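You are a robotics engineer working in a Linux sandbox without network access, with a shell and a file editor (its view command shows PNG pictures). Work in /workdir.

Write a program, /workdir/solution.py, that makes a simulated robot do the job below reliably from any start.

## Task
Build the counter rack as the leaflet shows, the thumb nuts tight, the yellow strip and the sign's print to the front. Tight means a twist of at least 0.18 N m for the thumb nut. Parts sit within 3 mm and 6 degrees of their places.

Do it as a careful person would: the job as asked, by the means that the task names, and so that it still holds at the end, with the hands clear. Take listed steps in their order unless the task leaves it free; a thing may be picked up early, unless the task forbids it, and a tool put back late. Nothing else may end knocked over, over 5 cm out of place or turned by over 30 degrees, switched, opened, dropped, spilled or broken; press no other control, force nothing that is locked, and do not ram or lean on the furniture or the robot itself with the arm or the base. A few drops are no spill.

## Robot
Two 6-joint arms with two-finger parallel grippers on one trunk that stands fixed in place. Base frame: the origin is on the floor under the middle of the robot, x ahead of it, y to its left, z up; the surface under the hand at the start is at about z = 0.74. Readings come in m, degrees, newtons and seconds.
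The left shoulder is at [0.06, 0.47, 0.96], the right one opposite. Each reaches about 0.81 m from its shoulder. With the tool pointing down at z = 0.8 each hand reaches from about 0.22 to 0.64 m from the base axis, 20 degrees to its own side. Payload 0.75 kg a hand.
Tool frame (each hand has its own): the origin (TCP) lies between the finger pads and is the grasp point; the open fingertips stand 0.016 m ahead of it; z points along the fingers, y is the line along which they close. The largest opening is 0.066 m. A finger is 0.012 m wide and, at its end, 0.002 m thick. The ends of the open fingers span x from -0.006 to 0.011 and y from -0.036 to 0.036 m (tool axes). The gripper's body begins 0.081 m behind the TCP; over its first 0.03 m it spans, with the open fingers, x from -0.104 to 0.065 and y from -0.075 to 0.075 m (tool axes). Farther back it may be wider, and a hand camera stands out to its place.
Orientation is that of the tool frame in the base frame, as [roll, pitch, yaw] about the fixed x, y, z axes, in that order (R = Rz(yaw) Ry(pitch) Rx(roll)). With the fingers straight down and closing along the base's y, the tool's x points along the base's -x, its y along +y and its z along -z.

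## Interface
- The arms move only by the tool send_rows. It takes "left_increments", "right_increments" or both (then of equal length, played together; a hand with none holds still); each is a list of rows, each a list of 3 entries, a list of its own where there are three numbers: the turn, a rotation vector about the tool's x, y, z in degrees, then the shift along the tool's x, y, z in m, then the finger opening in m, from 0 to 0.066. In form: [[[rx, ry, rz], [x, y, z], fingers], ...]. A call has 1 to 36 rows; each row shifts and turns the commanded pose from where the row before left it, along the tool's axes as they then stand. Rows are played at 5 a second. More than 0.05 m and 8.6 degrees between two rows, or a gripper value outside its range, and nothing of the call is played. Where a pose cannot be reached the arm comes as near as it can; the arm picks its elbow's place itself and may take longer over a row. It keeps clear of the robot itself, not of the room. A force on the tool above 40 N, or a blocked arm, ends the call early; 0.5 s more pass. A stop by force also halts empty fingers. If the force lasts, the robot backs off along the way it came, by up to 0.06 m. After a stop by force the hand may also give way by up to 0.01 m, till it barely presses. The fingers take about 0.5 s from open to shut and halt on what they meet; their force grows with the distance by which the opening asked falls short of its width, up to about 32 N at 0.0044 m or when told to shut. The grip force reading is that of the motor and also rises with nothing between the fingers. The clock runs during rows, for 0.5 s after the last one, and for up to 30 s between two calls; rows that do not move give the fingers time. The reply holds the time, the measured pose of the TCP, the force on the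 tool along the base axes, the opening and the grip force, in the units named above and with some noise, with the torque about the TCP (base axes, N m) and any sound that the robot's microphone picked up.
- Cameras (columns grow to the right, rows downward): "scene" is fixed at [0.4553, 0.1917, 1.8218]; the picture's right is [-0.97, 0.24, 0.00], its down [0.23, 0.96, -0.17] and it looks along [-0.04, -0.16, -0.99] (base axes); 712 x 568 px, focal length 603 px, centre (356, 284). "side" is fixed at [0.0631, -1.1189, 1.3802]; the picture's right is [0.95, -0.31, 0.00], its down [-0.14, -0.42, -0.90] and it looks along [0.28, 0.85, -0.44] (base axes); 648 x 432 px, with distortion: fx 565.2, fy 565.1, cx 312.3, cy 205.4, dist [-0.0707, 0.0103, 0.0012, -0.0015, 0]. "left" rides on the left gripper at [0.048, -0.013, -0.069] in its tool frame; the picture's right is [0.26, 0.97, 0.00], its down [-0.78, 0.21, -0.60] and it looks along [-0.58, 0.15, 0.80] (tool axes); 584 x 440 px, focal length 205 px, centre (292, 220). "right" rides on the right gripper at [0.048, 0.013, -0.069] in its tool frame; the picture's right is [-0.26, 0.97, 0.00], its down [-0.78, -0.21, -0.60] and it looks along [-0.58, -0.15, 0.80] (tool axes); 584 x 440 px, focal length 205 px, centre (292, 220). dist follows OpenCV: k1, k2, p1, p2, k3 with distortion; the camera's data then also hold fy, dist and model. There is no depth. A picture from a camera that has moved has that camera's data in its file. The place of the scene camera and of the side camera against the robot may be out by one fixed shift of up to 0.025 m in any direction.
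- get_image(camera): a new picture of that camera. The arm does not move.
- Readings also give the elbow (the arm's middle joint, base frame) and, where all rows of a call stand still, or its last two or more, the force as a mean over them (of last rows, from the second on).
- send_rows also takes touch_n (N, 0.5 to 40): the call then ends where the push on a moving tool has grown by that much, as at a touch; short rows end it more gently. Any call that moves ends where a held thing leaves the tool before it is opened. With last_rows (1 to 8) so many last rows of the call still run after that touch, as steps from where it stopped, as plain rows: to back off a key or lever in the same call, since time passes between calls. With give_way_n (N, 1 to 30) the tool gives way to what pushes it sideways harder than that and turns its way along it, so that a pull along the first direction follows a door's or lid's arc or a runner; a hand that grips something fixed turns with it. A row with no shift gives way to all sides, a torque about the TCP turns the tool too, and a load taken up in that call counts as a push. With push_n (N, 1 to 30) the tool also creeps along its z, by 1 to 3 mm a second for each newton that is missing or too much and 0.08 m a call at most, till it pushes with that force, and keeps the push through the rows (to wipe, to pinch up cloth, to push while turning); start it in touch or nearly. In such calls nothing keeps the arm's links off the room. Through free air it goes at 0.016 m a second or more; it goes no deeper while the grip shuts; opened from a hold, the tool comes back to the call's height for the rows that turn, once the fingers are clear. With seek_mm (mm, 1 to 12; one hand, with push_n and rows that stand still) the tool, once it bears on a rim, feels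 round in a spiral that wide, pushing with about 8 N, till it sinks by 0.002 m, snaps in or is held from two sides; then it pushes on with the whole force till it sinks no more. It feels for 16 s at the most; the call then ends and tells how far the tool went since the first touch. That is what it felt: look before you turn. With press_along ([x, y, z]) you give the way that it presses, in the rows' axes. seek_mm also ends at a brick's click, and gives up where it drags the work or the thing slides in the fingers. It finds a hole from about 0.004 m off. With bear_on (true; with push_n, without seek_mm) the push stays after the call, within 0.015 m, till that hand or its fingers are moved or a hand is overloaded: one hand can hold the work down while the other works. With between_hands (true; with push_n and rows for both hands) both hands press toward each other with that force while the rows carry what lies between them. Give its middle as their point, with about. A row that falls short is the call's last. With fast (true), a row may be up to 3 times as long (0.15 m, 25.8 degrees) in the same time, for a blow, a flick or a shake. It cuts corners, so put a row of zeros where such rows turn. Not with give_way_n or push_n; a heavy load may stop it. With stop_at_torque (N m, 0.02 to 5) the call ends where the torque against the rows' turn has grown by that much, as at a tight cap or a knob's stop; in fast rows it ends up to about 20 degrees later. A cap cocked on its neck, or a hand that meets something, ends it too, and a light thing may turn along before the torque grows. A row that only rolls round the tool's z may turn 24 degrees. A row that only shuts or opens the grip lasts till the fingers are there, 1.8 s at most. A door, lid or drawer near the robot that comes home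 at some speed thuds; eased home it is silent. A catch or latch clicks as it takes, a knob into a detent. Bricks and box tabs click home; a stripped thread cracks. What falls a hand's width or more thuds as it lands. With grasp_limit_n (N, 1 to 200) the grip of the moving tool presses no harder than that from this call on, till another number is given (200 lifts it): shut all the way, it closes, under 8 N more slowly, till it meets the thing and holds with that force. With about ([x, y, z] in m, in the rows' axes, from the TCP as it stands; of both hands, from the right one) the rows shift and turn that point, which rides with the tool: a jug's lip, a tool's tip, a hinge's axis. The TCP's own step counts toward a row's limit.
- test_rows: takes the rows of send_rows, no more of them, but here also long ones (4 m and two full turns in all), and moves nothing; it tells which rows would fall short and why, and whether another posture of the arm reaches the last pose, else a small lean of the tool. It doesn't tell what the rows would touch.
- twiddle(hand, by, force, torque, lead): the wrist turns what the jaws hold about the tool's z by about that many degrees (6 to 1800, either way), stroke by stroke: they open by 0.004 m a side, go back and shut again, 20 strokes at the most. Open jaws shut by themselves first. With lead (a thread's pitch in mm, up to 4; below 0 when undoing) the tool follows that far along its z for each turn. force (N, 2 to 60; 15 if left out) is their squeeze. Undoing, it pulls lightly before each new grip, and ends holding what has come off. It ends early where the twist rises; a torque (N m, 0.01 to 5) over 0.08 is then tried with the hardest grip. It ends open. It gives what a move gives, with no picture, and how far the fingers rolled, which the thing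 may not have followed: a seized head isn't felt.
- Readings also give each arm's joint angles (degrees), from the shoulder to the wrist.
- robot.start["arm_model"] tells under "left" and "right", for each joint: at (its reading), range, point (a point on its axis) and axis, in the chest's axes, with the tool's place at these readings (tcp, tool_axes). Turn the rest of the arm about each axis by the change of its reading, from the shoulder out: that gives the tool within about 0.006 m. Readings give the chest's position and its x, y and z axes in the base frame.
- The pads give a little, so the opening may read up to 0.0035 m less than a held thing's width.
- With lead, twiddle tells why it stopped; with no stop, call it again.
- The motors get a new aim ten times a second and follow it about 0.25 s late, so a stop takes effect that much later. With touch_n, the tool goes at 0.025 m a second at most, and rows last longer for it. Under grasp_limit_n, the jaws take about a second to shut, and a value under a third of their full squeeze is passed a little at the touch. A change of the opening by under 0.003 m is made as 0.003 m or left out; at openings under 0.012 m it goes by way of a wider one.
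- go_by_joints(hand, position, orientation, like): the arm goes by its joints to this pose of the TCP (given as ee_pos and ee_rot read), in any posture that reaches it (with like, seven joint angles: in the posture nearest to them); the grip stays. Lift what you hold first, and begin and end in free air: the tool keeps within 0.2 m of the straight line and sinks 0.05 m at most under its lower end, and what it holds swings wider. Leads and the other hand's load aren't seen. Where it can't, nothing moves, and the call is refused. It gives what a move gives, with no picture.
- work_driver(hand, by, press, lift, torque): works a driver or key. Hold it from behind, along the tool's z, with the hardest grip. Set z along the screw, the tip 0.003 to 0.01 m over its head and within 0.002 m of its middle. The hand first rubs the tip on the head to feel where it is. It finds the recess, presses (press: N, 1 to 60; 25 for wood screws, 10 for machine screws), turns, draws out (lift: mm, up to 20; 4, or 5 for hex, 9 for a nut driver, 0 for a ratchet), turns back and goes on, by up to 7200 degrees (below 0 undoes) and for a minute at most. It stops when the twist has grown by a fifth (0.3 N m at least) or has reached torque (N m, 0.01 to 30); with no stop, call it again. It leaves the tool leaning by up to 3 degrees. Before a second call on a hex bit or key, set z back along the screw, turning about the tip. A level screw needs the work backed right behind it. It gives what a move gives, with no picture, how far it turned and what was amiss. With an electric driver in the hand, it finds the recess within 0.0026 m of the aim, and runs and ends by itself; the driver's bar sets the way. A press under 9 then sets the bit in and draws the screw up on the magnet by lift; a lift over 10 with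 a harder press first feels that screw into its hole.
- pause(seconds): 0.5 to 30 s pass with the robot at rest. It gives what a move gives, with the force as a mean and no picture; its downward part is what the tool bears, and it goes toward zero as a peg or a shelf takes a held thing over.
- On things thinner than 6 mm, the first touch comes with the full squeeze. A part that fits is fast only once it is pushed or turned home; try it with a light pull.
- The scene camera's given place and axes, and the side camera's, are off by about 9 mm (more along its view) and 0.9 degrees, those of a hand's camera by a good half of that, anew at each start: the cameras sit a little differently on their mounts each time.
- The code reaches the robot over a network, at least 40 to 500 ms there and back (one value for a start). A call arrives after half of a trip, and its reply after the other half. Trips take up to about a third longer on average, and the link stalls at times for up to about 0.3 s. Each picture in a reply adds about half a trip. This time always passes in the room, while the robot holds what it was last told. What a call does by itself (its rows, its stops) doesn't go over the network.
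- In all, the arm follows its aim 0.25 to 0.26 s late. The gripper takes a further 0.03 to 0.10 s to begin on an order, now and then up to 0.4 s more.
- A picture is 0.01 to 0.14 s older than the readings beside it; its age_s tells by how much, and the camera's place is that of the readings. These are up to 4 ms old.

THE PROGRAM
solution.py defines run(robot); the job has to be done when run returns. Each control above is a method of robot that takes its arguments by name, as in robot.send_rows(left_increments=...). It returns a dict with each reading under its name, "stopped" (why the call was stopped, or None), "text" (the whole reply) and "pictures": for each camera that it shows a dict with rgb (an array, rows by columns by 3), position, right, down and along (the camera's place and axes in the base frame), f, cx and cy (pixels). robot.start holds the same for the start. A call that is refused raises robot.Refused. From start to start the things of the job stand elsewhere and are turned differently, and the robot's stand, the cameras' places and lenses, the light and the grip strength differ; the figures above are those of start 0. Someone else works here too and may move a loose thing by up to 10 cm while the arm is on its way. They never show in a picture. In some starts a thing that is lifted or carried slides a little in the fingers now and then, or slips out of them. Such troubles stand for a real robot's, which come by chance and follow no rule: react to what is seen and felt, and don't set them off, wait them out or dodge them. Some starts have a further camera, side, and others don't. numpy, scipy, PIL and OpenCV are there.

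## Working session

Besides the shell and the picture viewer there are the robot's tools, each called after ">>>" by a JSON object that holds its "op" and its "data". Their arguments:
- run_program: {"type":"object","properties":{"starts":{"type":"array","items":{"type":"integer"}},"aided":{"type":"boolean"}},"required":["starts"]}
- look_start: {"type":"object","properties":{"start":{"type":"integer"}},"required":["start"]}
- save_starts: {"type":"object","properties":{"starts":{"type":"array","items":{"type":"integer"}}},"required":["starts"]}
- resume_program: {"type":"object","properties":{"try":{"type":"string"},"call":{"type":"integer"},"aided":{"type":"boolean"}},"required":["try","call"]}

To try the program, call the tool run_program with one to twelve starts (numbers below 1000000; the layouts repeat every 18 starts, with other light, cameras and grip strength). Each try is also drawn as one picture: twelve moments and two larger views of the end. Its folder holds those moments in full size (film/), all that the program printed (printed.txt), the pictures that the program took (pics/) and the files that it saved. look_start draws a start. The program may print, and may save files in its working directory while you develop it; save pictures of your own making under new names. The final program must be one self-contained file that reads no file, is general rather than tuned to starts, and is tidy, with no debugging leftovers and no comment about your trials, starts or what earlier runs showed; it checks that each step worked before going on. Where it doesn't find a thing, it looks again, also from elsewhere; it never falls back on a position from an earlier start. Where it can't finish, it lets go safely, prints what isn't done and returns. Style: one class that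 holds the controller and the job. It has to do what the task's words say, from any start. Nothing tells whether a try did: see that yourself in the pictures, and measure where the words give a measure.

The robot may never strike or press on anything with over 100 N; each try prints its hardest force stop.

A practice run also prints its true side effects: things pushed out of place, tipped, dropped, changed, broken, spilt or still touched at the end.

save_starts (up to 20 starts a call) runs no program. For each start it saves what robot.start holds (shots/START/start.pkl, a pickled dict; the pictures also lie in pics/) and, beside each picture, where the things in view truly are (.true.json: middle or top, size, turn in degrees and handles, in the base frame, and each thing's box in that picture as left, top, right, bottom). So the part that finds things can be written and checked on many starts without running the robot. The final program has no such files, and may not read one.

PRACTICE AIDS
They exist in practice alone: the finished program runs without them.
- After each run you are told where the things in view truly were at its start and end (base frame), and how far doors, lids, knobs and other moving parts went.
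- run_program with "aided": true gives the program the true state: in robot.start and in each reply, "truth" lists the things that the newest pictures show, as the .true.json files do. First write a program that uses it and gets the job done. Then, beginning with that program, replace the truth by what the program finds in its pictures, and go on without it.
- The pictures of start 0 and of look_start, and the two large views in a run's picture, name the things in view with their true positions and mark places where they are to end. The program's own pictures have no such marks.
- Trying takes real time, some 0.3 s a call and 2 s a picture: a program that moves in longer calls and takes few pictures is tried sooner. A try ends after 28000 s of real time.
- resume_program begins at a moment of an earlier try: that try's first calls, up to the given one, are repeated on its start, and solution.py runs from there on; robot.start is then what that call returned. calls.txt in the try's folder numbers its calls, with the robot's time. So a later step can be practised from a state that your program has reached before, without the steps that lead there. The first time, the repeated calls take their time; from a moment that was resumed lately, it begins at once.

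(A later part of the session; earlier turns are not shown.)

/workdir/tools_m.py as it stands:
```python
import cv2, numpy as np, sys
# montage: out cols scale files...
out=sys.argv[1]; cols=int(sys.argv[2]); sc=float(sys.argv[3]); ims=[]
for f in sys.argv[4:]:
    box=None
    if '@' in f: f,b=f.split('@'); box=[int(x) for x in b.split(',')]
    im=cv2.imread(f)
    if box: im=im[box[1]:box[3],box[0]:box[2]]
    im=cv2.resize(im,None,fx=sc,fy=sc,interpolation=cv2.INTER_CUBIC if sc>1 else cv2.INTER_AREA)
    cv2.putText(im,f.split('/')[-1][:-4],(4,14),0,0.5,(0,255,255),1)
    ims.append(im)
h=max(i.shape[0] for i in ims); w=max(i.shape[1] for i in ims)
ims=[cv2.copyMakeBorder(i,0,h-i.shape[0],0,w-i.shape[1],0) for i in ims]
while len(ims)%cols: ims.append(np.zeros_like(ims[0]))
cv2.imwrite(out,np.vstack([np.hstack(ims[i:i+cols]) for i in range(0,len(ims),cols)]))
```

>>> {"op": "run_program", "data": {"starts": [36,19,20,21,23,26,27,29,30,31,33,35], "aided": true}}

```text
start 36: the program ran to its end; ended at 330 s after 67 calls; force stops 0; side effects: none; picture: runs/029_start36/film.png
truly, at the start (base frame, m): rack base middle [0.438, 0.03, 0.759], turned -90.0 degrees; top pan middle [0.345, 0.331, 0.751], turned 97.0 degrees; rack post middle [0.483, -0.171, 0.819], turned -90.0 degrees; rack post middle [0.483, -0.227, 0.819], turned -90.0 degrees; rack post middle [0.483, -0.283, 0.819], turned -90.0 degrees; rack post middle [0.483, -0.339, 0.819], turned -90.0 degrees; wire guard middle [0.502, 0.315, 0.779], turned -97.0 degrees; price sign middle [0.554, 0.308, 0.787], turned -97.0 degrees; thumb nut middle [0.377, -0.127, 0.757], turned -148.0 degrees; thumb nut middle [0.398, -0.227, 0.765], turned 90.0 degrees; thumb nut middle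 [0.398, -0.283, 0.765], turned 90.0 degrees; thumb nut middle [0.359, -0.423, 0.755], turned 85.0 degrees; post board middle [0.438, -0.255, 0.752], turned -90.0 degrees; sign board middle [0.526, 0.312, 0.757], turned -97.0 degrees; counter rack leaflet middle [0.748, 0.03, 0.873], turned -90.0 degrees
truly, at the end (base frame, m): rack base middle [0.438, 0.03, 0.759], turned -90.0 degrees; top pan middle [0.345, 0.331, 0.751], turned 97.0 degrees; rack post middle [0.483, -0.171, 0.819], turned -90.0 degrees; rack post middle [0.483, -0.227, 0.819], turned -90.0 degrees; rack post middle [0.483, -0.283, 0.819], turned -90.0 degrees; rack post middle [0.483, -0.339, 0.819], turned -90.0 degrees; wire guard middle [0.502, 0.315, 0.779], turned -97.0 degrees; price sign middle [0.554, 0.308, 0.787], turned -97.0 degrees; thumb nut middle [0.377, -0.127, 0.757], turned -148.0 degrees; thumb nut middle [0.398, -0.227, 0.765], turned 90.0 degrees; thumb nut middle [0.398, -0.283, 0.765], turned 90.0 degrees; thumb nut middle [0.359, -0.423, 0.755], turned 85.0 degrees
finding the parts: the pan isn't found
finding the parts: the pan isn't found
finding the parts: the pan isn't found
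finding the parts: the pan isn't found
finding the parts: the pan isn't found
Not done: finding the parts, sorting the nuts, the base, the guard, post 1, post 2, post 3, post 4, the top pan, nut 1, nut 2, nut 3, nut 4, the sign
real 618 cpu 150 calls 67

start 19: the program ran to its end; ended at 331 s after 67 calls; force stops 0; side effects: none; picture: runs/029_start19/film.png
truly, at the start (base frame, m): rack base middle [0.488, 0.03, 0.759], turned -90.0 degrees; top pan middle [0.409, 0.32, 0.751], turned -104.0 degrees; rack post middle [0.533, -0.171, 0.819], turned -90.0 degrees; rack post middle [0.533, -0.227, 0.819], turned -90.0 degrees; rack post middle [0.533, -0.283, 0.819], turned -90.0 degrees; rack post middle [0.533, -0.339, 0.819], turned -90.0 degrees; wire guard middle [0.558, 0.31, 0.779], turned -90.0 degrees; price sign middle [0.611, 0.31, 0.787], turned -90.0 degrees; thumb nut middle [0.468, -0.172, 0.765], turned -110.0 degrees; thumb nut middle [0.464, -0.222, 0.765], turned 63.0 degrees; thumb nut middle [0.448, -0.283, 0.765], turned 90.0 degrees; thumb nut middle [0.448, -0.339, 0.765], turned 90.0 degrees; post board middle [0.488, -0.255, 0.752], turned -90.0 degrees; sign board middle [0.583, 0.31, 0.757], turned -90.0 degrees
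truly, at the end (base frame, m): rack base middle [0.488, 0.03, 0.759], turned -90.0 degrees; top pan middle [0.409, 0.32, 0.751], turned -104.0 degrees; rack post middle [0.533, -0.171, 0.819], turned -90.0 degrees; rack post middle [0.533, -0.227, 0.819], turned -90.0 degrees; rack post middle [0.533, -0.283, 0.819], turned -90.0 degrees; rack post middle [0.533, -0.339, 0.819], turned -90.0 degrees; wire guard middle [0.558, 0.31, 0.779], turned -90.0 degrees; price sign middle [0.611, 0.31, 0.787], turned -90.0 degrees; thumb nut middle [0.468, -0.172, 0.765], turned -110.0 degrees; thumb nut middle [0.464, -0.222, 0.765], turned 63.0 degrees; thumb nut middle [0.448, -0.283, 0.765], turned 90.0 degrees; thumb nut middle [0.448, -0.339, 0.765], turned 90.0 degrees
finding the parts: the base isn't found
finding the parts: the base isn't found
finding the parts: the base isn't found
finding the parts: the base isn't found
finding the parts: the base isn't found
Not done: finding the parts, sorting the nuts, the base, the guard, post 1, post 2, post 3, post 4, the top pan, nut 1, nut 2, nut 3, nut 4, the sign
real 749 cpu 183 calls 67

start 20: the program ran to its end; ended at 471 s after 196 calls; force stops 1, the hardest at 40 N; side effects: cr guard on the floor; picture: runs/029_start20/film.png
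truly, at the start (base frame, m): rack base middle [0.468, 0.025, 0.759], turned 90.0 degrees; top pan middle [0.458, 0.314, 0.751], turned -104.0 degrees; rack post middle [0.582, -0.176, 0.819], turned -90.0 degrees; rack post middle [0.582, -0.232, 0.819], turned -90.0 degrees; rack post middle [0.582, -0.287, 0.819], turned -90.0 degrees; rack post middle [0.581, -0.343, 0.819], turned -90.0 degrees; wire guard middle [0.619, 0.36, 0.779], turned -94.0 degrees; price sign middle [0.672, 0.356, 0.787], turned -94.0 degrees; thumb nut middle [0.515, -0.172, 0.765], turned 161.0 degrees; thumb nut middle [0.497, -0.231, 0.765], turned 90.0 degrees; thumb nut middle [0.504, -0.28, 0.765], turned -108.0 degrees; thumb nut middle [0.503, -0.358, 0.765], turned -37.0 degrees
truly, at the end (base frame, m): rack base middle [0.412, 0.006, 0.759], turned -90.0 degrees; top pan middle [0.458, 0.314, 0.751], turned -104.0 degrees; rack post middle [0.582, -0.175, 0.819], turned -90.0 degrees; rack post middle [0.582, -0.231, 0.819], turned -90.0 degrees; rack post middle [0.582, -0.287, 0.819], turned -90.0 degrees; rack post middle [0.581, -0.343, 0.819], turned -90.0 degrees; wire guard middle [0.173, 0.662, 0.066], turned 135.0 degrees; price sign middle [0.672, 0.356, 0.787], turned -93.0 degrees; thumb nut middle [0.448, -0.573, 0.755], turned -19.0 degrees; thumb nut middle [0.497, -0.231, 0.765], turned 90.0 degrees; thumb nut middle [0.504, -0.28, 0.765], turned -108.0 degrees; thumb nut middle [0.503, -0.358, 0.765], turned -37.0 degrees
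truly, parts that move: order box front bottom flap turns from 90 (shut) to 0 (open) degrees: 0 at the start, 0 to 0 on the way, 0 at the end
the base: stopped in row 4 (left hand): the force on the tool passed its limit at 40 N (the readings are from after the stop); the commanded pose is now the measured one
the guard: the fingers don't hold the guard
the guard: the fingers don't hold the guard
the guard: the fingers don't hold the guard
the guard: the fingers don't hold the guard
the guard: the guard isn't where it was
Not done: the guard, post 1, post 2, post 3, post 4, the top pan, nut 1, nut 2, nut 3, nut 4, the sign
real 756 cpu 72 calls 196

start 21: the program ran to its end; ended at 2015 s after 847 calls; force stops 0; side effects: none; picture: runs/029_start21/film.png
truly, at the start (base frame, m): rack base middle [0.488, 0.03, 0.759], turned -90.0 degrees; top pan middle [0.4, 0.32, 0.751], turned 94.0 degrees; rack post middle [0.526, -0.17, 0.819], turned -92.0 degrees; rack post middle [0.524, -0.226, 0.819], turned -92.0 degrees; rack post middle [0.522, -0.282, 0.819], turned -92.0 degrees; rack post middle [0.52, -0.338, 0.819], turned -92.0 degrees; wire guard middle [0.567, 0.357, 0.779], turned -97.0 degrees; price sign middle [0.619, 0.35, 0.787], turned -97.0 degrees; thumb nut middle [0.423, -0.15, 0.765], turned 180.0 degrees; thumb nut middle [0.439, -0.223, 0.765], turned 88.0 degrees; thumb nut middle [0.437, -0.279, 0.765], turned 88.0 degrees; thumb nut middle [0.435, -0.335, 0.765], turned 88.0 degrees; post board middle [0.478, -0.253, 0.752], turned -92.0 degrees
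truly, at the end (base frame, m): rack base middle [0.389, 0.015, 0.759], turned -90.0 degrees; top pan middle [0.39, 0.015, 0.892], turned -90.0 degrees; rack post middle [0.436, 0.111, 0.825], turned -36.0 degrees; rack post middle [0.341, 0.11, 0.825], turned -110.0 degrees; rack post middle [0.437, -0.079, 0.825], turned -127.0 degrees; rack post middle [0.341, -0.08, 0.825], turned -32.0 degrees; wire guard middle [0.321, 0.015, 0.785], turned -90.0 degrees; price sign middle [0.412, 0.229, 0.741], turned -31.0 degrees; thumb nut middle [0.341, -0.08, 0.899], turned 169.0 degrees; thumb nut middle [0.436, 0.111, 0.899], turned 63.0 degrees; thumb nut middle [0.341, 0.109, 0.899], turned -100.0 degrees; thumb nut middle [0.437, -0.079, 0.899], turned 90.0 degrees
the guard: stopped in row 5 (left hand): the held thing left the tool; the commanded pose is now the measured one
the sign: the sign doesn't go into its place
the sign: the sign can't be brought to its place as it is held
the sign: the sign can't be brought to its place as it is held
the sign: the sign can't be brought to its place as it is held
the sign: the sign can't be brought to its place as it is held
Not done: the sign
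real 2773 cpu 155 calls 847

start 23: the program ran to its end; ended at 1669 s after 821 calls; force stops 0; side effects: none; picture: runs/029_start23/film.png
truly, at the start (base frame, m): rack base middle [0.419, 0.039, 0.759], turned -113.0 degrees; top pan middle [0.402, 0.333, 0.751], turned -85.0 degrees; rack post middle [0.533, -0.171, 0.819], turned -90.0 degrees; rack post middle [0.533, -0.227, 0.819], turned -90.0 degrees; rack post middle [0.533, -0.283, 0.819], turned -90.0 degrees; rack post middle [0.533, -0.339, 0.819], turned -90.0 degrees; wire guard middle [0.553, 0.311, 0.779], turned -93.0 degrees; price sign middle [0.606, 0.308, 0.787], turned -93.0 degrees; thumb nut middle [0.463, -0.157, 0.765], turned -139.0 degrees; thumb nut middle [0.456, -0.222, 0.765], turned 175.0 degrees; thumb nut middle [0.448, -0.283, 0.765], turned 90.0 degrees; thumb nut middle [0.46, -0.366, 0.765], turned 54.0 degrees; post board middle [0.488, -0.255, 0.752], turned -90.0 degrees
truly, at the end (base frame, m): rack base middle [0.401, 0.014, 0.759], turned -94.0 degrees; top pan middle [0.401, 0.013, 0.892], turned -94.0 degrees; rack post middle [0.454, 0.107, 0.825], turned 6.0 degrees; rack post middle [0.359, 0.112, 0.825], turned -116.0 degrees; rack post middle [0.443, -0.083, 0.825], turned -98.0 degrees; rack post middle [0.346, -0.078, 0.825], turned -49.0 degrees; wire guard middle [0.332, 0.018, 0.785], turned -93.0 degrees; price sign middle [0.472, 0.009, 0.921], turned -94.0 degrees; thumb nut middle [0.359, 0.112, 0.899], turned -63.0 degrees; thumb nut middle [0.454, 0.107, 0.899], turned 71.0 degrees; thumb nut middle [0.346, -0.078, 0.899], turned 125.0 degrees; thumb nut middle [0.443, -0.083, 0.899], turned 54.0 degrees
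the sign: the sign doesn't go into its place
The rack is built.
real 2453 cpu 172 calls 821

start 26: the program ran to its end; ended at 338 s after 67 calls; force stops 0; side effects: none; picture: runs/029_start26/film.png
truly, at the start (base frame, m): rack base middle [0.479, 0.029, 0.759], turned 100.0 degrees; top pan middle [0.459, 0.332, 0.751], turned 77.0 degrees; rack post middle [0.583, -0.171, 0.819], turned -90.0 degrees; rack post middle [0.583, -0.227, 0.819], turned -90.0 degrees; rack post middle [0.583, -0.283, 0.819], turned -90.0 degrees; rack post middle [0.583, -0.339, 0.819], turned -90.0 degrees; wire guard middle [0.608, 0.31, 0.779], turned -90.0 degrees; price sign middle [0.661, 0.31, 0.787], turned -90.0 degrees; thumb nut middle [0.498, -0.171, 0.765], turned 90.0 degrees; thumb nut middle [0.498, -0.227, 0.765], turned 90.0 degrees; thumb nut middle [0.498, -0.283, 0.765], turned 90.0 degrees; thumb nut middle [0.498, -0.339, 0.765], turned 90.0 degrees
truly, at the end (base frame, m): rack base middle [0.479, 0.029, 0.759], turned 100.0 degrees; top pan middle [0.459, 0.332, 0.751], turned 77.0 degrees; rack post middle [0.583, -0.171, 0.819], turned -90.0 degrees; rack post middle [0.583, -0.227, 0.819], turned -90.0 degrees; rack post middle [0.583, -0.283, 0.819], turned -90.0 degrees; rack post middle [0.583, -0.339, 0.819], turned -90.0 degrees; wire guard middle [0.608, 0.31, 0.779], turned -90.0 degrees; price sign middle [0.661, 0.31, 0.787], turned -90.0 degrees; thumb nut middle [0.498, -0.171, 0.765], turned 90.0 degrees; thumb nut middle [0.498, -0.227, 0.765], turned 90.0 degrees; thumb nut middle [0.498, -0.283, 0.765], turned 90.0 degrees; thumb nut middle [0.498, -0.339, 0.765], turned 90.0 degrees
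finding the parts: the base isn't found
finding the parts: the base isn't found
finding the parts: the base isn't found
finding the parts: the base isn't found
finding the parts: the base isn't found
Not done: finding the parts, sorting the nuts, the base, the guard, post 1, post 2, post 3, post 4, the top pan, nut 1, nut 2, nut 3, nut 4, the sign
real 798 cpu 193 calls 67

start 27: the program ran to its end; ended at 358 s after 67 calls; force stops 0; side effects: none; picture: runs/029_start27/film.png
truly, at the start (base frame, m): rack base middle [0.438, 0.13, 0.759], turned -90.0 degrees; top pan middle [0.366, 0.434, 0.751], turned -90.0 degrees; rack post middle [0.48, -0.074, 0.819], turned -94.0 degrees; rack post middle [0.476, -0.13, 0.819], turned -94.0 degrees; rack post middle [0.472, -0.186, 0.819], turned -94.0 degrees; rack post middle [0.469, -0.242, 0.819], turned -94.0 degrees; wire guard middle [0.522, 0.451, 0.779], turned -77.0 degrees; price sign middle [0.574, 0.463, 0.787], turned -77.0 degrees; thumb nut middle [0.395, -0.068, 0.765], turned 86.0 degrees; thumb nut middle [0.391, -0.124, 0.765], turned 86.0 degrees; thumb nut middle [0.388, -0.18, 0.765], turned 86.0 degrees; thumb nut middle [0.372, -0.262, 0.765], turned 53.0 degrees; post board middle [0.429, -0.155, 0.752], turned -94.0 degrees; sign board middle [0.547, 0.457, 0.757], turned -77.0 degrees; counter rack leaflet middle [0.748, 0.13, 0.873], turned -90.0 degrees
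truly, at the end (base frame, m): rack base middle [0.438, 0.13, 0.759], turned -90.0 degrees; top pan middle [0.366, 0.434, 0.751], turned -90.0 degrees; rack post middle [0.48, -0.074, 0.819], turned -94.0 degrees; rack post middle [0.476, -0.13, 0.819], turned -94.0 degrees; rack post middle [0.472, -0.186, 0.819], turned -94.0 degrees; rack post middle [0.469, -0.242, 0.819], turned -94.0 degrees; wire guard middle [0.522, 0.451, 0.779], turned -77.0 degrees; price sign middle [0.574, 0.463, 0.787], turned -77.0 degrees; thumb nut middle [0.395, -0.068, 0.765], turned 86.0 degrees; thumb nut middle [0.391, -0.124, 0.765], turned 86.0 degrees; thumb nut middle [0.388, -0.18, 0.765], turned 86.0 degrees; thumb nut middle [0.372, -0.262, 0.765], turned 53.0 degrees
finding the parts: the base isn't found
finding the parts: the base isn't found
finding the parts: the base isn't found
finding the parts: the base isn't found
finding the parts: the base isn't found
Not done: finding the parts, sorting the nuts, the base, the guard, post 1, post 2, post 3, post 4, the top pan, nut 1, nut 2, nut 3, nut 4, the sign
real 770 cpu 189 calls 67

start 29: the program ran to its end; ended at 615 s after 285 calls; force stops 0; side effects: none; picture: runs/029_start29/film.png
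truly, at the start (base frame, m): rack base middle [0.427, 0.042, 0.759], turned -81.0 degrees; top pan middle [0.43, 0.382, 0.751], turned -90.0 degrees; rack post middle [0.533, -0.171, 0.819], turned -90.0 degrees; rack post middle [0.533, -0.227, 0.819], turned -90.0 degrees; rack post middle [0.533, -0.283, 0.819], turned -90.0 degrees; rack post middle [0.533, -0.339, 0.819], turned -90.0 degrees; wire guard middle [0.569, 0.359, 0.779], turned -86.0 degrees; price sign middle [0.622, 0.363, 0.787], turned -86.0 degrees; thumb nut middle [0.465, -0.094, 0.755], turned -103.0 degrees; thumb nut middle [0.456, -0.203, 0.765], turned -153.0 degrees; thumb nut middle [0.446, -0.271, 0.765], turned -99.0 degrees; thumb nut middle [0.45, -0.352, 0.765], turned 78.0 degrees; post board middle [0.488, -0.255, 0.752], turned -90.0 degrees; sign board middle [0.594, 0.361, 0.757], turned -86.0 degrees
truly, at the end (base frame, m): rack base middle [0.401, 0.014, 0.759], turned -89.0 degrees; top pan middle [0.43, 0.382, 0.751], turned -90.0 degrees; rack post middle [0.533, -0.171, 0.819], turned -90.0 degrees; rack post middle [0.533, -0.227, 0.819], turned -90.0 degrees; rack post middle [0.533, -0.283, 0.819], turned -90.0 degrees; rack post middle [0.533, -0.339, 0.819], turned -90.0 degrees; wire guard middle [0.347, 0.001, 0.759], turned -129.0 degrees; price sign middle [0.622, 0.363, 0.787], turned -85.0 degrees; thumb nut middle [0.49, -0.449, 0.755], turned -62.0 degrees; thumb nut middle [0.456, -0.203, 0.765], turned -153.0 degrees; thumb nut middle [0.446, -0.271, 0.765], turned -99.0 degrees; thumb nut middle [0.45, -0.352, 0.765], turned 78.0 degrees
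the guard: the guard isn't seen in its place
the guard: the guard isn't where it was
the guard: the guard isn't where it was
the guard: the guard isn't where it was
the guard: the guard isn't where it was
Not done: the guard, post 1, post 2, post 3, post 4, the top pan, nut 1, nut 2, nut 3, nut 4, the sign
real 944 cpu 112 calls 285

start 30: the program ran to its end; ended at 1596 s after 766 calls; force stops 0; side effects: none; picture: runs/029_start30/film.png
truly, at the start (base frame, m): rack base middle [0.488, 0.03, 0.759], turned -90.0 degrees; top pan middle [0.423, 0.391, 0.751], turned -86.0 degrees; rack post middle [0.533, -0.171, 0.819], turned -90.0 degrees; rack post middle [0.533, -0.227, 0.819], turned -90.0 degrees; rack post middle [0.533, -0.283, 0.819], turned -90.0 degrees; rack post middle [0.533, -0.339, 0.819], turned -90.0 degrees; wire guard middle [0.558, 0.31, 0.779], turned -90.0 degrees; price sign middle [0.611, 0.31, 0.787], turned -90.0 degrees; thumb nut middle [0.406, -0.144, 0.765], turned -22.0 degrees; thumb nut middle [0.447, -0.202, 0.765], turned -75.0 degrees; thumb nut middle [0.463, -0.274, 0.765], turned -175.0 degrees; thumb nut middle [0.456, -0.362, 0.765], turned 25.0 degrees; post board middle [0.488, -0.255, 0.752], turned -90.0 degrees
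truly, at the end (base frame, m): rack base middle [0.397, 0.011, 0.759], turned -90.0 degrees; top pan middle [0.397, 0.011, 0.892], turned -90.0 degrees; rack post middle [0.443, 0.107, 0.825], turned -32.0 degrees; rack post middle [0.348, 0.105, 0.825], turned -29.0 degrees; rack post middle [0.446, -0.083, 0.825], turned -159.0 degrees; rack post middle [0.349, -0.083, 0.825], turned -71.0 degrees; wire guard middle [0.329, 0.012, 0.785], turned -90.0 degrees; price sign middle [0.468, 0.012, 0.921], turned -89.0 degrees; thumb nut middle [0.446, -0.083, 0.899], turned -53.0 degrees; thumb nut middle [0.443, 0.106, 0.899], turned -68.0 degrees; thumb nut middle [0.348, 0.105, 0.899], turned 26.0 degrees; thumb nut middle [0.349, -0.083, 0.899], turned 84.0 degrees
nut 4: the nut doesn't slip onto the stud
The rack is built.
real 2345 cpu 113 calls 766

start 31: the program ran to its end; ended at 2014 s after 1038 calls; force stops 0; side effects: none; picture: runs/029_start31/film.png
truly, at the start (base frame, m): rack base middle [0.538, 0.08, 0.759], turned -90.0 degrees; top pan middle [0.472, 0.362, 0.751], turned -90.0 degrees; rack post middle [0.583, -0.121, 0.819], turned -90.0 degrees; rack post middle [0.583, -0.177, 0.819], turned -90.0 degrees; rack post middle [0.583, -0.233, 0.819], turned -90.0 degrees; rack post middle [0.583, -0.289, 0.819], turned -90.0 degrees; wire guard middle [0.612, 0.375, 0.779], turned -91.0 degrees; price sign middle [0.665, 0.373, 0.787], turned -91.0 degrees; thumb nut middle [0.502, -0.101, 0.765], turned -42.0 degrees; thumb nut middle [0.487, -0.154, 0.765], turned 44.0 degrees; thumb nut middle [0.498, -0.233, 0.765], turned 90.0 degrees; thumb nut middle [0.498, -0.316, 0.765], turned 144.0 degrees; sign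 board middle [0.637, 0.374, 0.757], turned -91.0 degrees
truly, at the end (base frame, m): rack base middle [0.4, 0.051, 0.759], turned -91.0 degrees; top pan middle [0.399, 0.05, 0.892], turned -91.0 degrees; rack post middle [0.449, 0.145, 0.825], turned -28.0 degrees; rack post middle [0.354, 0.146, 0.825], turned -49.0 degrees; rack post middle [0.447, -0.045, 0.825], turned -104.0 degrees; rack post middle [0.35, -0.043, 0.825], turned -109.0 degrees; wire guard middle [0.332, 0.051, 0.785], turned -91.0 degrees; price sign middle [0.47, 0.049, 0.921], turned -91.0 degrees; thumb nut middle [0.449, 0.145, 0.899], turned 58.0 degrees; thumb nut middle [0.447, -0.045, 0.899], turned -126.0 degrees; thumb nut middle [0.354, 0.146, 0.899], turned -59.0 degrees; thumb nut middle [0.35, -0.043, 0.899], turned -147.0 degrees
the base: the base isn't where it was
nut 2: the nut doesn't slip onto the stud
nut 4: the nut doesn't slip onto the stud
the sign: the sign doesn't go into its place
The rack is built.
real 2927 cpu 164 calls 1038

start 33: the program ran to its end; ended at 2230 s after 1005 calls; force stops 1, the hardest at 40 N; side effects: none; picture: runs/029_start33/film.png
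truly, at the start (base frame, m): rack base middle [0.459, 0.051, 0.759], turned -90.0 degrees; top pan middle [0.4, 0.39, 0.751], turned -98.0 degrees; rack post middle [0.533, -0.171, 0.819], turned -90.0 degrees; rack post middle [0.533, -0.227, 0.819], turned -90.0 degrees; rack post middle [0.533, -0.283, 0.819], turned -90.0 degrees; rack post middle [0.533, -0.339, 0.819], turned -90.0 degrees; wire guard middle [0.549, 0.312, 0.779], turned -91.0 degrees; price sign middle [0.602, 0.311, 0.787], turned -91.0 degrees; thumb nut middle [0.448, -0.171, 0.765], turned 90.0 degrees; thumb nut middle [0.448, -0.227, 0.765], turned 90.0 degrees; thumb nut middle [0.462, -0.292, 0.765], turned 34.0 degrees; thumb nut middle [0.448, -0.339, 0.765], turned 90.0 degrees; post board middle [0.488, -0.255, 0.752], turned -90.0 degrees; sign board middle [0.574, 0.312, 0.757], turned -91.0 degrees
truly, at the end (base frame, m): rack base middle [0.402, 0.013, 0.759], turned -94.0 degrees; top pan middle [0.402, 0.013, 0.892], turned -95.0 degrees; rack post middle [0.456, 0.105, 0.825], turned 11.0 degrees; rack post middle [0.362, 0.111, 0.825], turned -129.0 degrees; rack post middle [0.444, -0.084, 0.825], turned -85.0 degrees; rack post middle [0.348, -0.079, 0.825], turned -86.0 degrees; wire guard middle [0.335, 0.018, 0.785], turned -94.0 degrees; price sign middle [0.47, 0.006, 0.921], turned -95.0 degrees; thumb nut middle [0.363, 0.11, 0.9], turned -23.0 degrees; thumb nut middle [0.456, 0.105, 0.899], turned -12.0 degrees; thumb nut middle [0.348, -0.079, 0.9], turned 24.0 degrees; thumb nut middle [0.444, -0.084, 0.899], turned 80.0 degrees
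the base: stopped in row 3 (left hand): the force on the tool passed its limit at 40 N (the readings are from after the stop); the commanded pose is now the measured one
post 1: the post can't be brought to its place as it is held
post 1: the post doesn't go into its place
post 1: the post doesn't go into its place
The rack is built.
real 2971 cpu 186 calls 1005

start 35: the program ran to its end; ended at 537 s after 187 calls; force stops 0; side effects: none; picture: runs/029_start35/film.png
truly, at the start (base frame, m): rack base middle [0.488, 0.03, 0.759], turned -90.0 degrees; top pan middle [0.416, 0.344, 0.751], turned -88.0 degrees; rack post middle [0.523, -0.179, 0.819], turned -91.0 degrees; rack post middle [0.523, -0.235, 0.819], turned -91.0 degrees; rack post middle [0.522, -0.291, 0.819], turned -91.0 degrees; rack post middle [0.522, -0.347, 0.819], turned -91.0 degrees; wire guard middle [0.581, 0.381, 0.779], turned -111.0 degrees; price sign middle [0.631, 0.361, 0.787], turned -111.0 degrees; thumb nut middle [0.427, -0.185, 0.765], turned -128.0 degrees; thumb nut middle [0.438, -0.234, 0.765], turned 89.0 degrees; thumb nut middle [0.437, -0.29, 0.765], turned 89.0 degrees; thumb nut middle [0.437, -0.346, 0.765], turned 89.0 degrees; post board middle [0.478, -0.262, 0.752], turned -91.0 degrees; sign board middle [0.605, 0.372, 0.757], turned -111.0 degrees
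truly, at the end (base frame, m): rack base middle [0.403, 0.005, 0.759], turned -90.0 degrees; top pan middle [0.416, 0.344, 0.751], turned -88.0 degrees; rack post middle [0.523, -0.179, 0.819], turned -91.0 degrees; rack post middle [0.523, -0.235, 0.819], turned -91.0 degrees; rack post middle [0.522, -0.291, 0.819], turned -91.0 degrees; rack post middle [0.522, -0.347, 0.819], turned -91.0 degrees; wire guard middle [0.311, 0.001, 0.763], turned -89.0 degrees; price sign middle [0.632, 0.362, 0.787], turned -111.0 degrees; thumb nut middle [0.628, -0.315, 0.755], turned 156.0 degrees; thumb nut middle [0.438, -0.234, 0.765], turned 89.0 degrees; thumb nut middle [0.437, -0.29, 0.765], turned 89.0 degrees; thumb nut middle [0.437, -0.346, 0.765], turned 89.0 degrees
the guard: the guard isn't seen in its place
the guard: the guard isn't where it was
the guard: the guard isn't where it was
the guard: the guard isn't where it was
the guard: the guard isn't where it was
Not done: the guard, post 1, post 2, post 3, post 4, the top pan, nut 1, nut 2, nut 3, nut 4, the sign
real 809 cpu 57 calls 187
```

```bash
cd /workdir; ls runs/029_start19/pics | head -5; grep SURVEY runs/029_start{36,19,26,27}/log.txt | awk 'NR%5==1' | cut -c1-330; python3 tools_m.py tmp/a.png 2 1 $(for n in 36 19 26 27; do ls runs/029_start$n/pics/*scene*.png | head -1; done); cat src/lib.py | head -90
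```

```text
000_left.json
000_left.png
000_right.json
000_right.png
000_scene.json
runs/029_start36/log.txt:[15] SURVEY edge 0.24400000000000002 leaflet [0.26 0.31] [('base', [8, 2, 0, 0]), ('pan', [-345, -331, -740, -97]), ('post board', [0.445, -0.253, 0.752]), ('sign board', [0.0, 0.0, 0.017]), ('nut', [8, 9, 0]), ('nut', [8, 9, 0]), ('nut', [10, 9, -2]), ('nut', [10, 15, 0])]
runs/029_start19/log.txt:[15] SURVEY edge 0.28 leaflet [0.276 0.16 ] [('base', [-488, -30, -740, 90]), ('pan', [-409, -320, -740, 104]), ('post board', [0.491, -0.248, 0.752]), ('sign board', [0.622, 0.385, 0.757]), ('nut', [3, 4, 0]), ('nut', [2, 4, 0]), ('nut', [2, 5, 0]), ('nut', [2, 5, 0])]
runs/029_start26/log.txt:[15] SURVEY edge 0.328 leaflet [0.324 0.15 ] [('base', [-479, -29, -740, -100]), ('pan', [-459, -332, -740, -77]), ('post board', [0.538, -0.256, 0.752]), ('sign board', [0.54, -0.328, 0.757]), ('nut', [1, -6, 0]), ('nut', [1, -5, 0]), ('nut', [2, -4, 0]), ('nut', [2, -3, 0])]
runs/029_start27/log.txt:[15] SURVEY edge 0.228 leaflet [0.288 0.282] [('base', [-438, -130, -740, 90]), ('pan', [-366, -434, -740, 90]), ('post board', [0.436, -0.144, 0.752]), ('sign board', [0.0, 0.0, 0.017]), ('nut', [-5, -1, -10]), ('nut', [-1, 4, 0]), ('nut', [0, 5, 0]), ('nut', [1, 7, 0])]
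import glob,pickle,json,time,sys
for _f in sorted(glob.glob('/workdir/src/p[0-4]*_*.py')): exec(open(_f).read())
np.set_printoptions(precision=4, suppress=True, linewidth=170)
def read_pose(r,h): return pose(r[h+'_ee_pos'],Rotation.from_euler('xyz',r[h+'_ee_rot'],degrees=True).as_matrix())
def tw(M): t=to_twist(M); return np.r_[t[:3]*1e3,t[3:]/DEG].round(2)
def draw(view,items,sc=2,box=None,gamma=1,solids=()):
    im=(255*(view.rgb[...,::-1]/255.)**gamma).astype(np.uint8)
    im=cv2.resize(im,None,fx=sc,fy=sc,interpolation=cv2.INTER_CUBIC)
    for k,(outline,place) in enumerate(items):
        s,px,n=edges_in(view,outline,place,solids); ok=in_sight(view,px)
        col=[(0,255,0),(255,0,255),(0,255,255),(255,255,0)][k%4]
        for u in px[ok]: cv2.circle(im,tuple((((u+.5)*sc-.5)*16).round().astype(int)),14,col,-1,cv2.LINE_AA,4)
    if box is not None: im=im[max(0,int(box[1]*sc)):int(box[3]*sc),max(0,int(box[0]*sc)):int(box[2]*sc)]
    return im
import os
if os.path.exists('/workdir/tmp/a.png'): os.remove('/workdir/tmp/a.png')
def sheet(ims,cols,out='/workdir/tmp/a.png'):
    h=max(i.shape[0] for i in ims); w=max(i.shape[1] for i in ims)
    ims=[cv2.copyMakeBorder(i,0,h-i.shape[0],0,w-i.shape[1],0) for i in ims]
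    while len(ims)%cols: ims.append(np.zeros_like(ims[0]))
    cv2.imwrite(out,np.vstack([np.hstack(ims[i:i+cols]) for i in range(0,len(ims),cols)]))
def shape_fit(obs,make,par,free,widths=(4,3,3,2,2,1.5,1.5,1.5),prior=0.004):
    """obs: list of dict(view,key,extra); poses: shared by key -> (place,basis). make(par,extra)->outline"""
    obs,poses=obs; par=dict(par); keys=list(poses); st={k:np.zeros(poses[k][1].shape[1]) for k in keys}
    off={};n=len(free)
    for k in keys: off[k]=n; n+=len(st[k])
    p0=dict(par)
    for w in widths:
        H=np.eye(n); g=np.zeros(n); H[:len(free),:len(free)]/=prior**2; g[:len(free)]=[(p0[f]-par[f])/prior**2 for f in free]
        for k in keys: g[off[k]:off[k]+len(st[k])]=-st[k]
        stats=[]
        for o in obs:
            v=o['view']; place,B=poses[o['key']]; cur=place@from_twist(B@st[o['key']]); eye=apply(inverse(cur),v.camera[:3,3])
            S,vis=make(par,o.get('extra'),eye)
            s,px,nn=edges_in(v,lambda e:S,cur); ok=in_sight(v,px)&vis
            if not ok.any(): stats.append((0,0)); continue
            d,stg=find_edges(v,px[ok],nn[ok],s[ok,9:],w); J=[]
            f=lambda M,S_:((project(v,apply(M,S_[ok,:3]))-px[ok])*nn[ok]).sum(1)
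            for fr in free:
                p2=dict(par); p2[fr]+=1e-6; J.append(f(cur,make(p2,o.get('extra'),eye)[0])/1e-6)
            for c in B.T: J.append(f(cur@from_twist(c*1e-4),S)/1e-4)
            J=np.array(J).T; ns=max(.35,w/4); W=np.clip(stg/.06,0,1)**2/(ns*(1+(d/ns)**2))**2
            ix=np.r_[np.arange(len(free)),off[o['key']]+np.arange(B.shape[1])].astype(int)
            H[np.ix_(ix,ix)]+=J.T@(J*W[:,None]); g[ix]+=J.T@(W*d); stats.append((int(ok.sum()),int(((abs(d)<.8)&(stg>.025)).sum())))
        x=np.linalg.solve(H,g)
        for i,fr in enumerate(free): par[fr]+=x[i]
        for k in keys: st[k]+=x[off[k]:off[k]+len(st[k])]
    sd=np.sqrt(np.diag(np.linalg.inv(H)))
    print(' '.join('%s=%.2f(%.2f)'%(f,par[f]*1e3,sd[i]*1e3) for i,f in enumerate(free)))
    return par,{k:poses[k][0]@from_twist(poses[k][1]@st[k]) for k in keys},stats
def trace(run,hand,a,b):
    C=pickle.load(open(f'/workdir/runs/{run}/calls.pkl','rb')); cmd=None; out=[]
    for n,name,kw,r in C:
        if name=='go_by_joints' and kw['hand']==hand: cmd=pose(kw['position'],Rotation.from_euler('xyz',kw['orientation'],degrees=True).as_matrix())
        if name=='send_rows' and hand+'_increments' in kw and cmd is not None:
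            for w,t,g in kw[hand+'_increments']: cmd=cmd@from_twist(np.r_[t,np.array(w)*DEG])
        if name!='get_image' and a<=n<=b: out.append((n,backward(hand,cmd)/DEG,backward(hand,read_pose(r,hand))/DEG,r))
    return out
def load_views(run,mask=True):
    V=pickle.load(open(f'/workdir/runs/{run}/views.pkl','rb'))
    G=[n for n,name,kw,r in pickle.load(open(f'/workdir/runs/{run}/calls.pkl','rb')) if name=='get_image']
    files=sorted((f for f in glob.glob(f'/workdir/runs/{run}/pics/*.png') if '/000_' not in f),key=lambda f:int(f.split('/')[-1].split('_')[0]))
    files=dict(zip(G,files[len(files)-len(G):])); out=[]
    for d in V:
        f=files[d['n']]
        assert d['hand'] in f,(d['hand'],f)
        rgb=cv2.imread(f)[...,::-1]
        v=make_view(dict(rgb=rgb,f=d['focal'],cx=d['centre'][0]+.5,cy=d['centre'][1]+.5),d['camera'])
        v.__dict__.update({k:d[k] for k in d if k not in('camera','focal','centre')}); v.file=f
        if mask: mask_fingers(v,v.tool,v.opening)
        out.append(v)
    return out
NAMES={'rack base':'base','top pan':'pan','rack post':'post','thumb nut':'nut','wire guard':'guard','price sign':'sign'}
def layout(n):
    T={}
    for f in glob.glob(f'/workdir/shots/{n}/pics/*.true.json'):
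        for t in json.load(open(f))['things']: T[(t['name'],tuple(t['centre']))]=t
    P=[]
    for t in T.values():
        k=NAMES.get(t['name'])
        if k: P.append(make_part(k,shift(t['centre'][0],t['centre'][1],t['centre'][2]-t['size'][2]/2 if k in('post','nut','guard','sign') else TABLE)@turn(2,t.get('yaw',0)*DEG)))
    of=lambda k:[p for p in P if p.kind==k]
    Q=sorted(of('post'),key=lambda p:-p.place[1,3]); c=np.mean([p.place[:3,3] for p in Q],0)
    P.append(make_part('post board',shift(c[0],c[1],TABLE)@turn(2,heading(Q[-1].place[:3,3]-Q[0].place[:3,3]))@shift(y=-.045)))
    P.append(make_part('sign board',of('guard')[0].place@shift(0,.025,-.01)))
    x0=round((c[0]-.045-.038)/.05)*.05+.038; edge=x0-.208
    P.append(make_part('leaflet',shift(edge+.42,c[1]+.285,TABLE)@turn(2,-np.pi/2)))
    return P,edge
```

View /workdir/tmp/a.png

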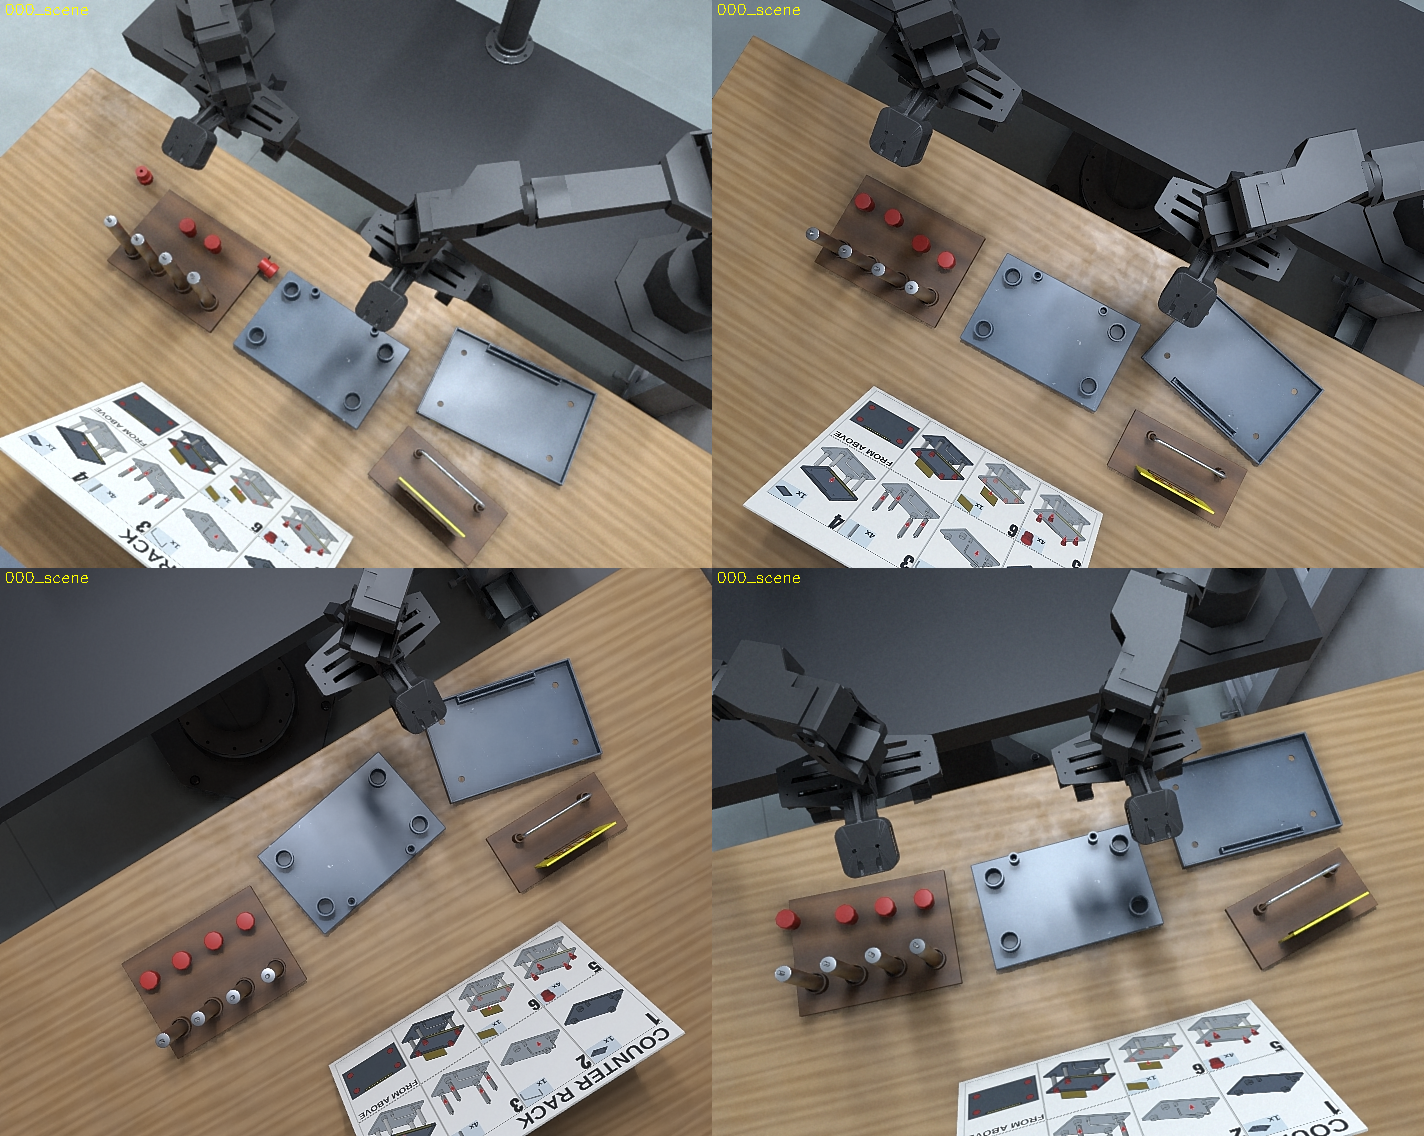

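>>> {"op": "save_starts", "data": {"starts": [100,101,102,103,104,105,106,107,108,109,110,111,112,113,114,115,116,117,118,119]}}

```text
shots/100: start.pkl, pics/000_scene.true.json, pics/000_right.true.json, pics/000_left.true.json, pics/000_side.true.json
shots/101: start.pkl, pics/000_scene.true.json, pics/000_right.true.json, pics/000_left.true.json, pics/000_side.true.json
shots/102: start.pkl, pics/000_scene.true.json, pics/000_right.true.json, pics/000_left.true.json, pics/000_side.true.json
shots/103: start.pkl, pics/000_scene.true.json, pics/000_right.true.json, pics/000_left.true.json, pics/000_side.true.json
shots/104: start.pkl, pics/000_scene.true.json, pics/000_right.true.json, pics/000_left.true.json, pics/000_side.true.json
shots/105: start.pkl, pics/000_scene.true.json, pics/000_right.true.json, pics/000_left.true.json, pics/000_side.true.json
shots/106: start.pkl, pics/000_scene.true.json, pics/000_right.true.json, pics/000_left.true.json, pics/000_side.true.json
shots/107: start.pkl, pics/000_scene.true.json, pics/000_right.true.json, pics/000_left.true.json, pics/000_side.true.json
shots/108: start.pkl, pics/000_scene.true.json, pics/000_right.true.json, pics/000_left.true.json, pics/000_side.true.json
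shots/109: start.pkl, pics/000_scene.true.json, pics/000_right.true.json, pics/000_left.true.json, pics/000_side.true.json
shots/110: start.pkl, pics/000_scene.true.json, pics/000_right.true.json, pics/000_left.true.json, pics/000_side.true.json
shots/111: start.pkl, pics/000_scene.true.json, pics/000_right.true.json, pics/000_left.true.json, pics/000_side.true.json
shots/112: start.pkl, pics/000_scene.true.json, pics/000_right.true.json, pics/000_left.true.json, pics/000_side.true.json
shots/113: start.pkl, pics/000_scene.true.json, pics/000_right.true.json, pics/000_left.true.json, pics/000_side.true.json
shots/114: start.pkl, pics/000_scene.true.json, pics/000_right.true.json, pics/000_left.true.json, pics/000_side.true.json
shots/115: start.pkl, pics/000_scene.true.json, pics/000_right.true.json, pics/000_left.true.json, pics/000_side.true.json
shots/116: start.pkl, pics/000_scene.true.json, pics/000_right.true.json, pics/000_left.true.json, pics/000_side.true.json
shots/117: start.pkl, pics/000_scene.true.json, pics/000_right.true.json, pics/000_left.true.json, pics/000_side.true.json
shots/118: start.pkl, pics/000_scene.true.json, pics/000_right.true.json, pics/000_left.true.json, pics/000_side.true.json
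shots/119: start.pkl, pics/000_scene.true.json, pics/000_right.true.json, pics/000_left.true.json, pics/000_side.true.json
```

>>> {"op": "save_starts", "data": {"starts": [120,121,122,123,124,125,126,127,128,129,130,131,132,133,134,135,136,137,138,139]}}

```text
shots/120: start.pkl, pics/000_scene.true.json, pics/000_right.true.json, pics/000_left.true.json, pics/000_side.true.json
shots/121: start.pkl, pics/000_scene.true.json, pics/000_right.true.json, pics/000_left.true.json, pics/000_side.true.json
shots/122: start.pkl, pics/000_scene.true.json, pics/000_right.true.json, pics/000_left.true.json, pics/000_side.true.json
shots/123: start.pkl, pics/000_scene.true.json, pics/000_right.true.json, pics/000_left.true.json, pics/000_side.true.json
shots/124: start.pkl, pics/000_scene.true.json, pics/000_right.true.json, pics/000_left.true.json, pics/000_side.true.json
shots/125: start.pkl, pics/000_scene.true.json, pics/000_right.true.json, pics/000_left.true.json, pics/000_side.true.json
shots/126: start.pkl, pics/000_scene.true.json, pics/000_right.true.json, pics/000_left.true.json, pics/000_side.true.json
shots/127: start.pkl, pics/000_scene.true.json, pics/000_right.true.json, pics/000_left.true.json, pics/000_side.true.json
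shots/128: start.pkl, pics/000_scene.true.json, pics/000_right.true.json, pics/000_left.true.json, pics/000_side.true.json
shots/129: start.pkl, pics/000_scene.true.json, pics/000_right.true.json, pics/000_left.true.json, pics/000_side.true.json
shots/130: start.pkl, pics/000_scene.true.json, pics/000_right.true.json, pics/000_left.true.json, pics/000_side.true.json
shots/131: start.pkl, pics/000_scene.true.json, pics/000_right.true.json, pics/000_left.true.json, pics/000_side.true.json
shots/132: start.pkl, pics/000_scene.true.json, pics/000_right.true.json, pics/000_left.true.json, pics/000_side.true.json
shots/133: start.pkl, pics/000_scene.true.json, pics/000_right.true.json, pics/000_left.true.json, pics/000_side.true.json
shots/134: start.pkl, pics/000_scene.true.json, pics/000_right.true.json, pics/000_left.true.json, pics/000_side.true.json
shots/135: start.pkl, pics/000_scene.true.json, pics/000_right.true.json, pics/000_left.true.json, pics/000_side.true.json
shots/136: start.pkl, pics/000_scene.true.json, pics/000_right.true.json, pics/000_left.true.json, pics/000_side.true.json
shots/137: start.pkl, pics/000_scene.true.json, pics/000_right.true.json, pics/000_left.true.json, pics/000_side.true.json
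shots/138: start.pkl, pics/000_scene.true.json, pics/000_right.true.json, pics/000_left.true.json, pics/000_side.true.json
shots/139: start.pkl, pics/000_scene.true.json, pics/000_right.true.json, pics/000_left.true.json, pics/000_side.true.json
```

>>> {"op": "save_starts", "data": {"starts": [140,141,142,143,144,145,146,147,148,149,150,151,152,153,154,155,156,157,158,159]}}

```text
shots/140: start.pkl, pics/000_scene.true.json, pics/000_right.true.json, pics/000_left.true.json, pics/000_side.true.json
shots/141: start.pkl, pics/000_scene.true.json, pics/000_right.true.json, pics/000_left.true.json, pics/000_side.true.json
shots/142: start.pkl, pics/000_scene.true.json, pics/000_right.true.json, pics/000_left.true.json, pics/000_side.true.json
shots/143: start.pkl, pics/000_scene.true.json, pics/000_right.true.json, pics/000_left.true.json, pics/000_side.true.json
shots/144: start.pkl, pics/000_scene.true.json, pics/000_right.true.json, pics/000_left.true.json, pics/000_side.true.json
shots/145: start.pkl, pics/000_scene.true.json, pics/000_right.true.json, pics/000_left.true.json, pics/000_side.true.json
shots/146: start.pkl, pics/000_scene.true.json, pics/000_right.true.json, pics/000_left.true.json, pics/000_side.true.json
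shots/147: start.pkl, pics/000_scene.true.json, pics/000_right.true.json, pics/000_left.true.json, pics/000_side.true.json
shots/148: start.pkl, pics/000_scene.true.json, pics/000_right.true.json, pics/000_left.true.json, pics/000_side.true.json
shots/149: start.pkl, pics/000_scene.true.json, pics/000_right.true.json, pics/000_left.true.json, pics/000_side.true.json
shots/150: start.pkl, pics/000_scene.true.json, pics/000_right.true.json, pics/000_left.true.json, pics/000_side.true.json
shots/151: start.pkl, pics/000_scene.true.json, pics/000_right.true.json, pics/000_left.true.json, pics/000_side.true.json
shots/152: start.pkl, pics/000_scene.true.json, pics/000_right.true.json, pics/000_left.true.json, pics/000_side.true.json
shots/153: start.pkl, pics/000_scene.true.json, pics/000_right.true.json, pics/000_left.true.json, pics/000_side.true.json
shots/154: start.pkl, pics/000_scene.true.json, pics/000_right.true.json, pics/000_left.true.json, pics/000_side.true.json
shots/155: start.pkl, pics/000_scene.true.json, pics/000_right.true.json, pics/000_left.true.json, pics/000_side.true.json
shots/156: start.pkl, pics/000_scene.true.json, pics/000_right.true.json, pics/000_left.true.json, pics/000_side.true.json
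shots/157: start.pkl, pics/000_scene.true.json, pics/000_right.true.json, pics/000_left.true.json, pics/000_side.true.json
shots/158: start.pkl, pics/000_scene.true.json, pics/000_right.true.json, pics/000_left.true.json, pics/000_side.true.json
shots/159: start.pkl, pics/000_scene.true.json, pics/000_right.true.json, pics/000_left.true.json, pics/000_side.true.json
```

```bash
cd /workdir; ls shots | wc -l; cat tmp/t10.py; ls tmp/*.py | tr '\n' ' '
```

```text
96
import sys,os,glob,json,pickle,time; import numpy as np,cv2
src=open('/workdir/solution.py').read(); os.chdir('/tmp'); exec(src)
run,ck,pic=sys.argv[1:4]
st=pickle.load(open('/workdir/shots/0/start.pkl','rb'))
st.update(left_ee_pos=[.28,.68,1.05],right_ee_pos=[.28,-.68,1.05])
class T(Dev):
    def picture(s,c): f='/workdir/runs/%s/pics/%s'%(run,pic); j=json.load(open(f[:-4]+'.json')); j['rgb']=cv2.imread(f)[...,::-1]; return j
    def overviews(s): s.v=s.overhead(); yield s.v
    def find(s,parts,*a):
        f=super().find(parts,*a); print(parts[0].kind,f.count,round(f.share,2),f.place[:3,3],round(heading(f.place[:3,0])/DEG)); return f
b=T(SimpleNamespace(start=st,Refused=KeyError)); b.restore('/workdir/runs/%s/ck_%s.pkl'%(run,ck)); b.survey()
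tmp/a.py tmp/b.py tmp/c.py tmp/calls.py tmp/d.py tmp/e.py tmp/e1.py tmp/e2.py tmp/e3.py tmp/e4.py tmp/e40.py tmp/e41.py tmp/e42.py tmp/e50.py tmp/e51.py tmp/ed.py tmp/f.py tmp/lay.py tmp/old_p6_hands.py tmp/t1.py tmp/t10.py tmp/t11.py tmp/t12.py tmp/t13.py tmp/t14.py tmp/t14b.py tmp/t2.py tmp/t20.py tmp/t21.py tmp/t22.py tmp/t23.py tmp/t24.py tmp/t3.py tmp/t4.py tmp/t5.py tmp/t9.py 
```

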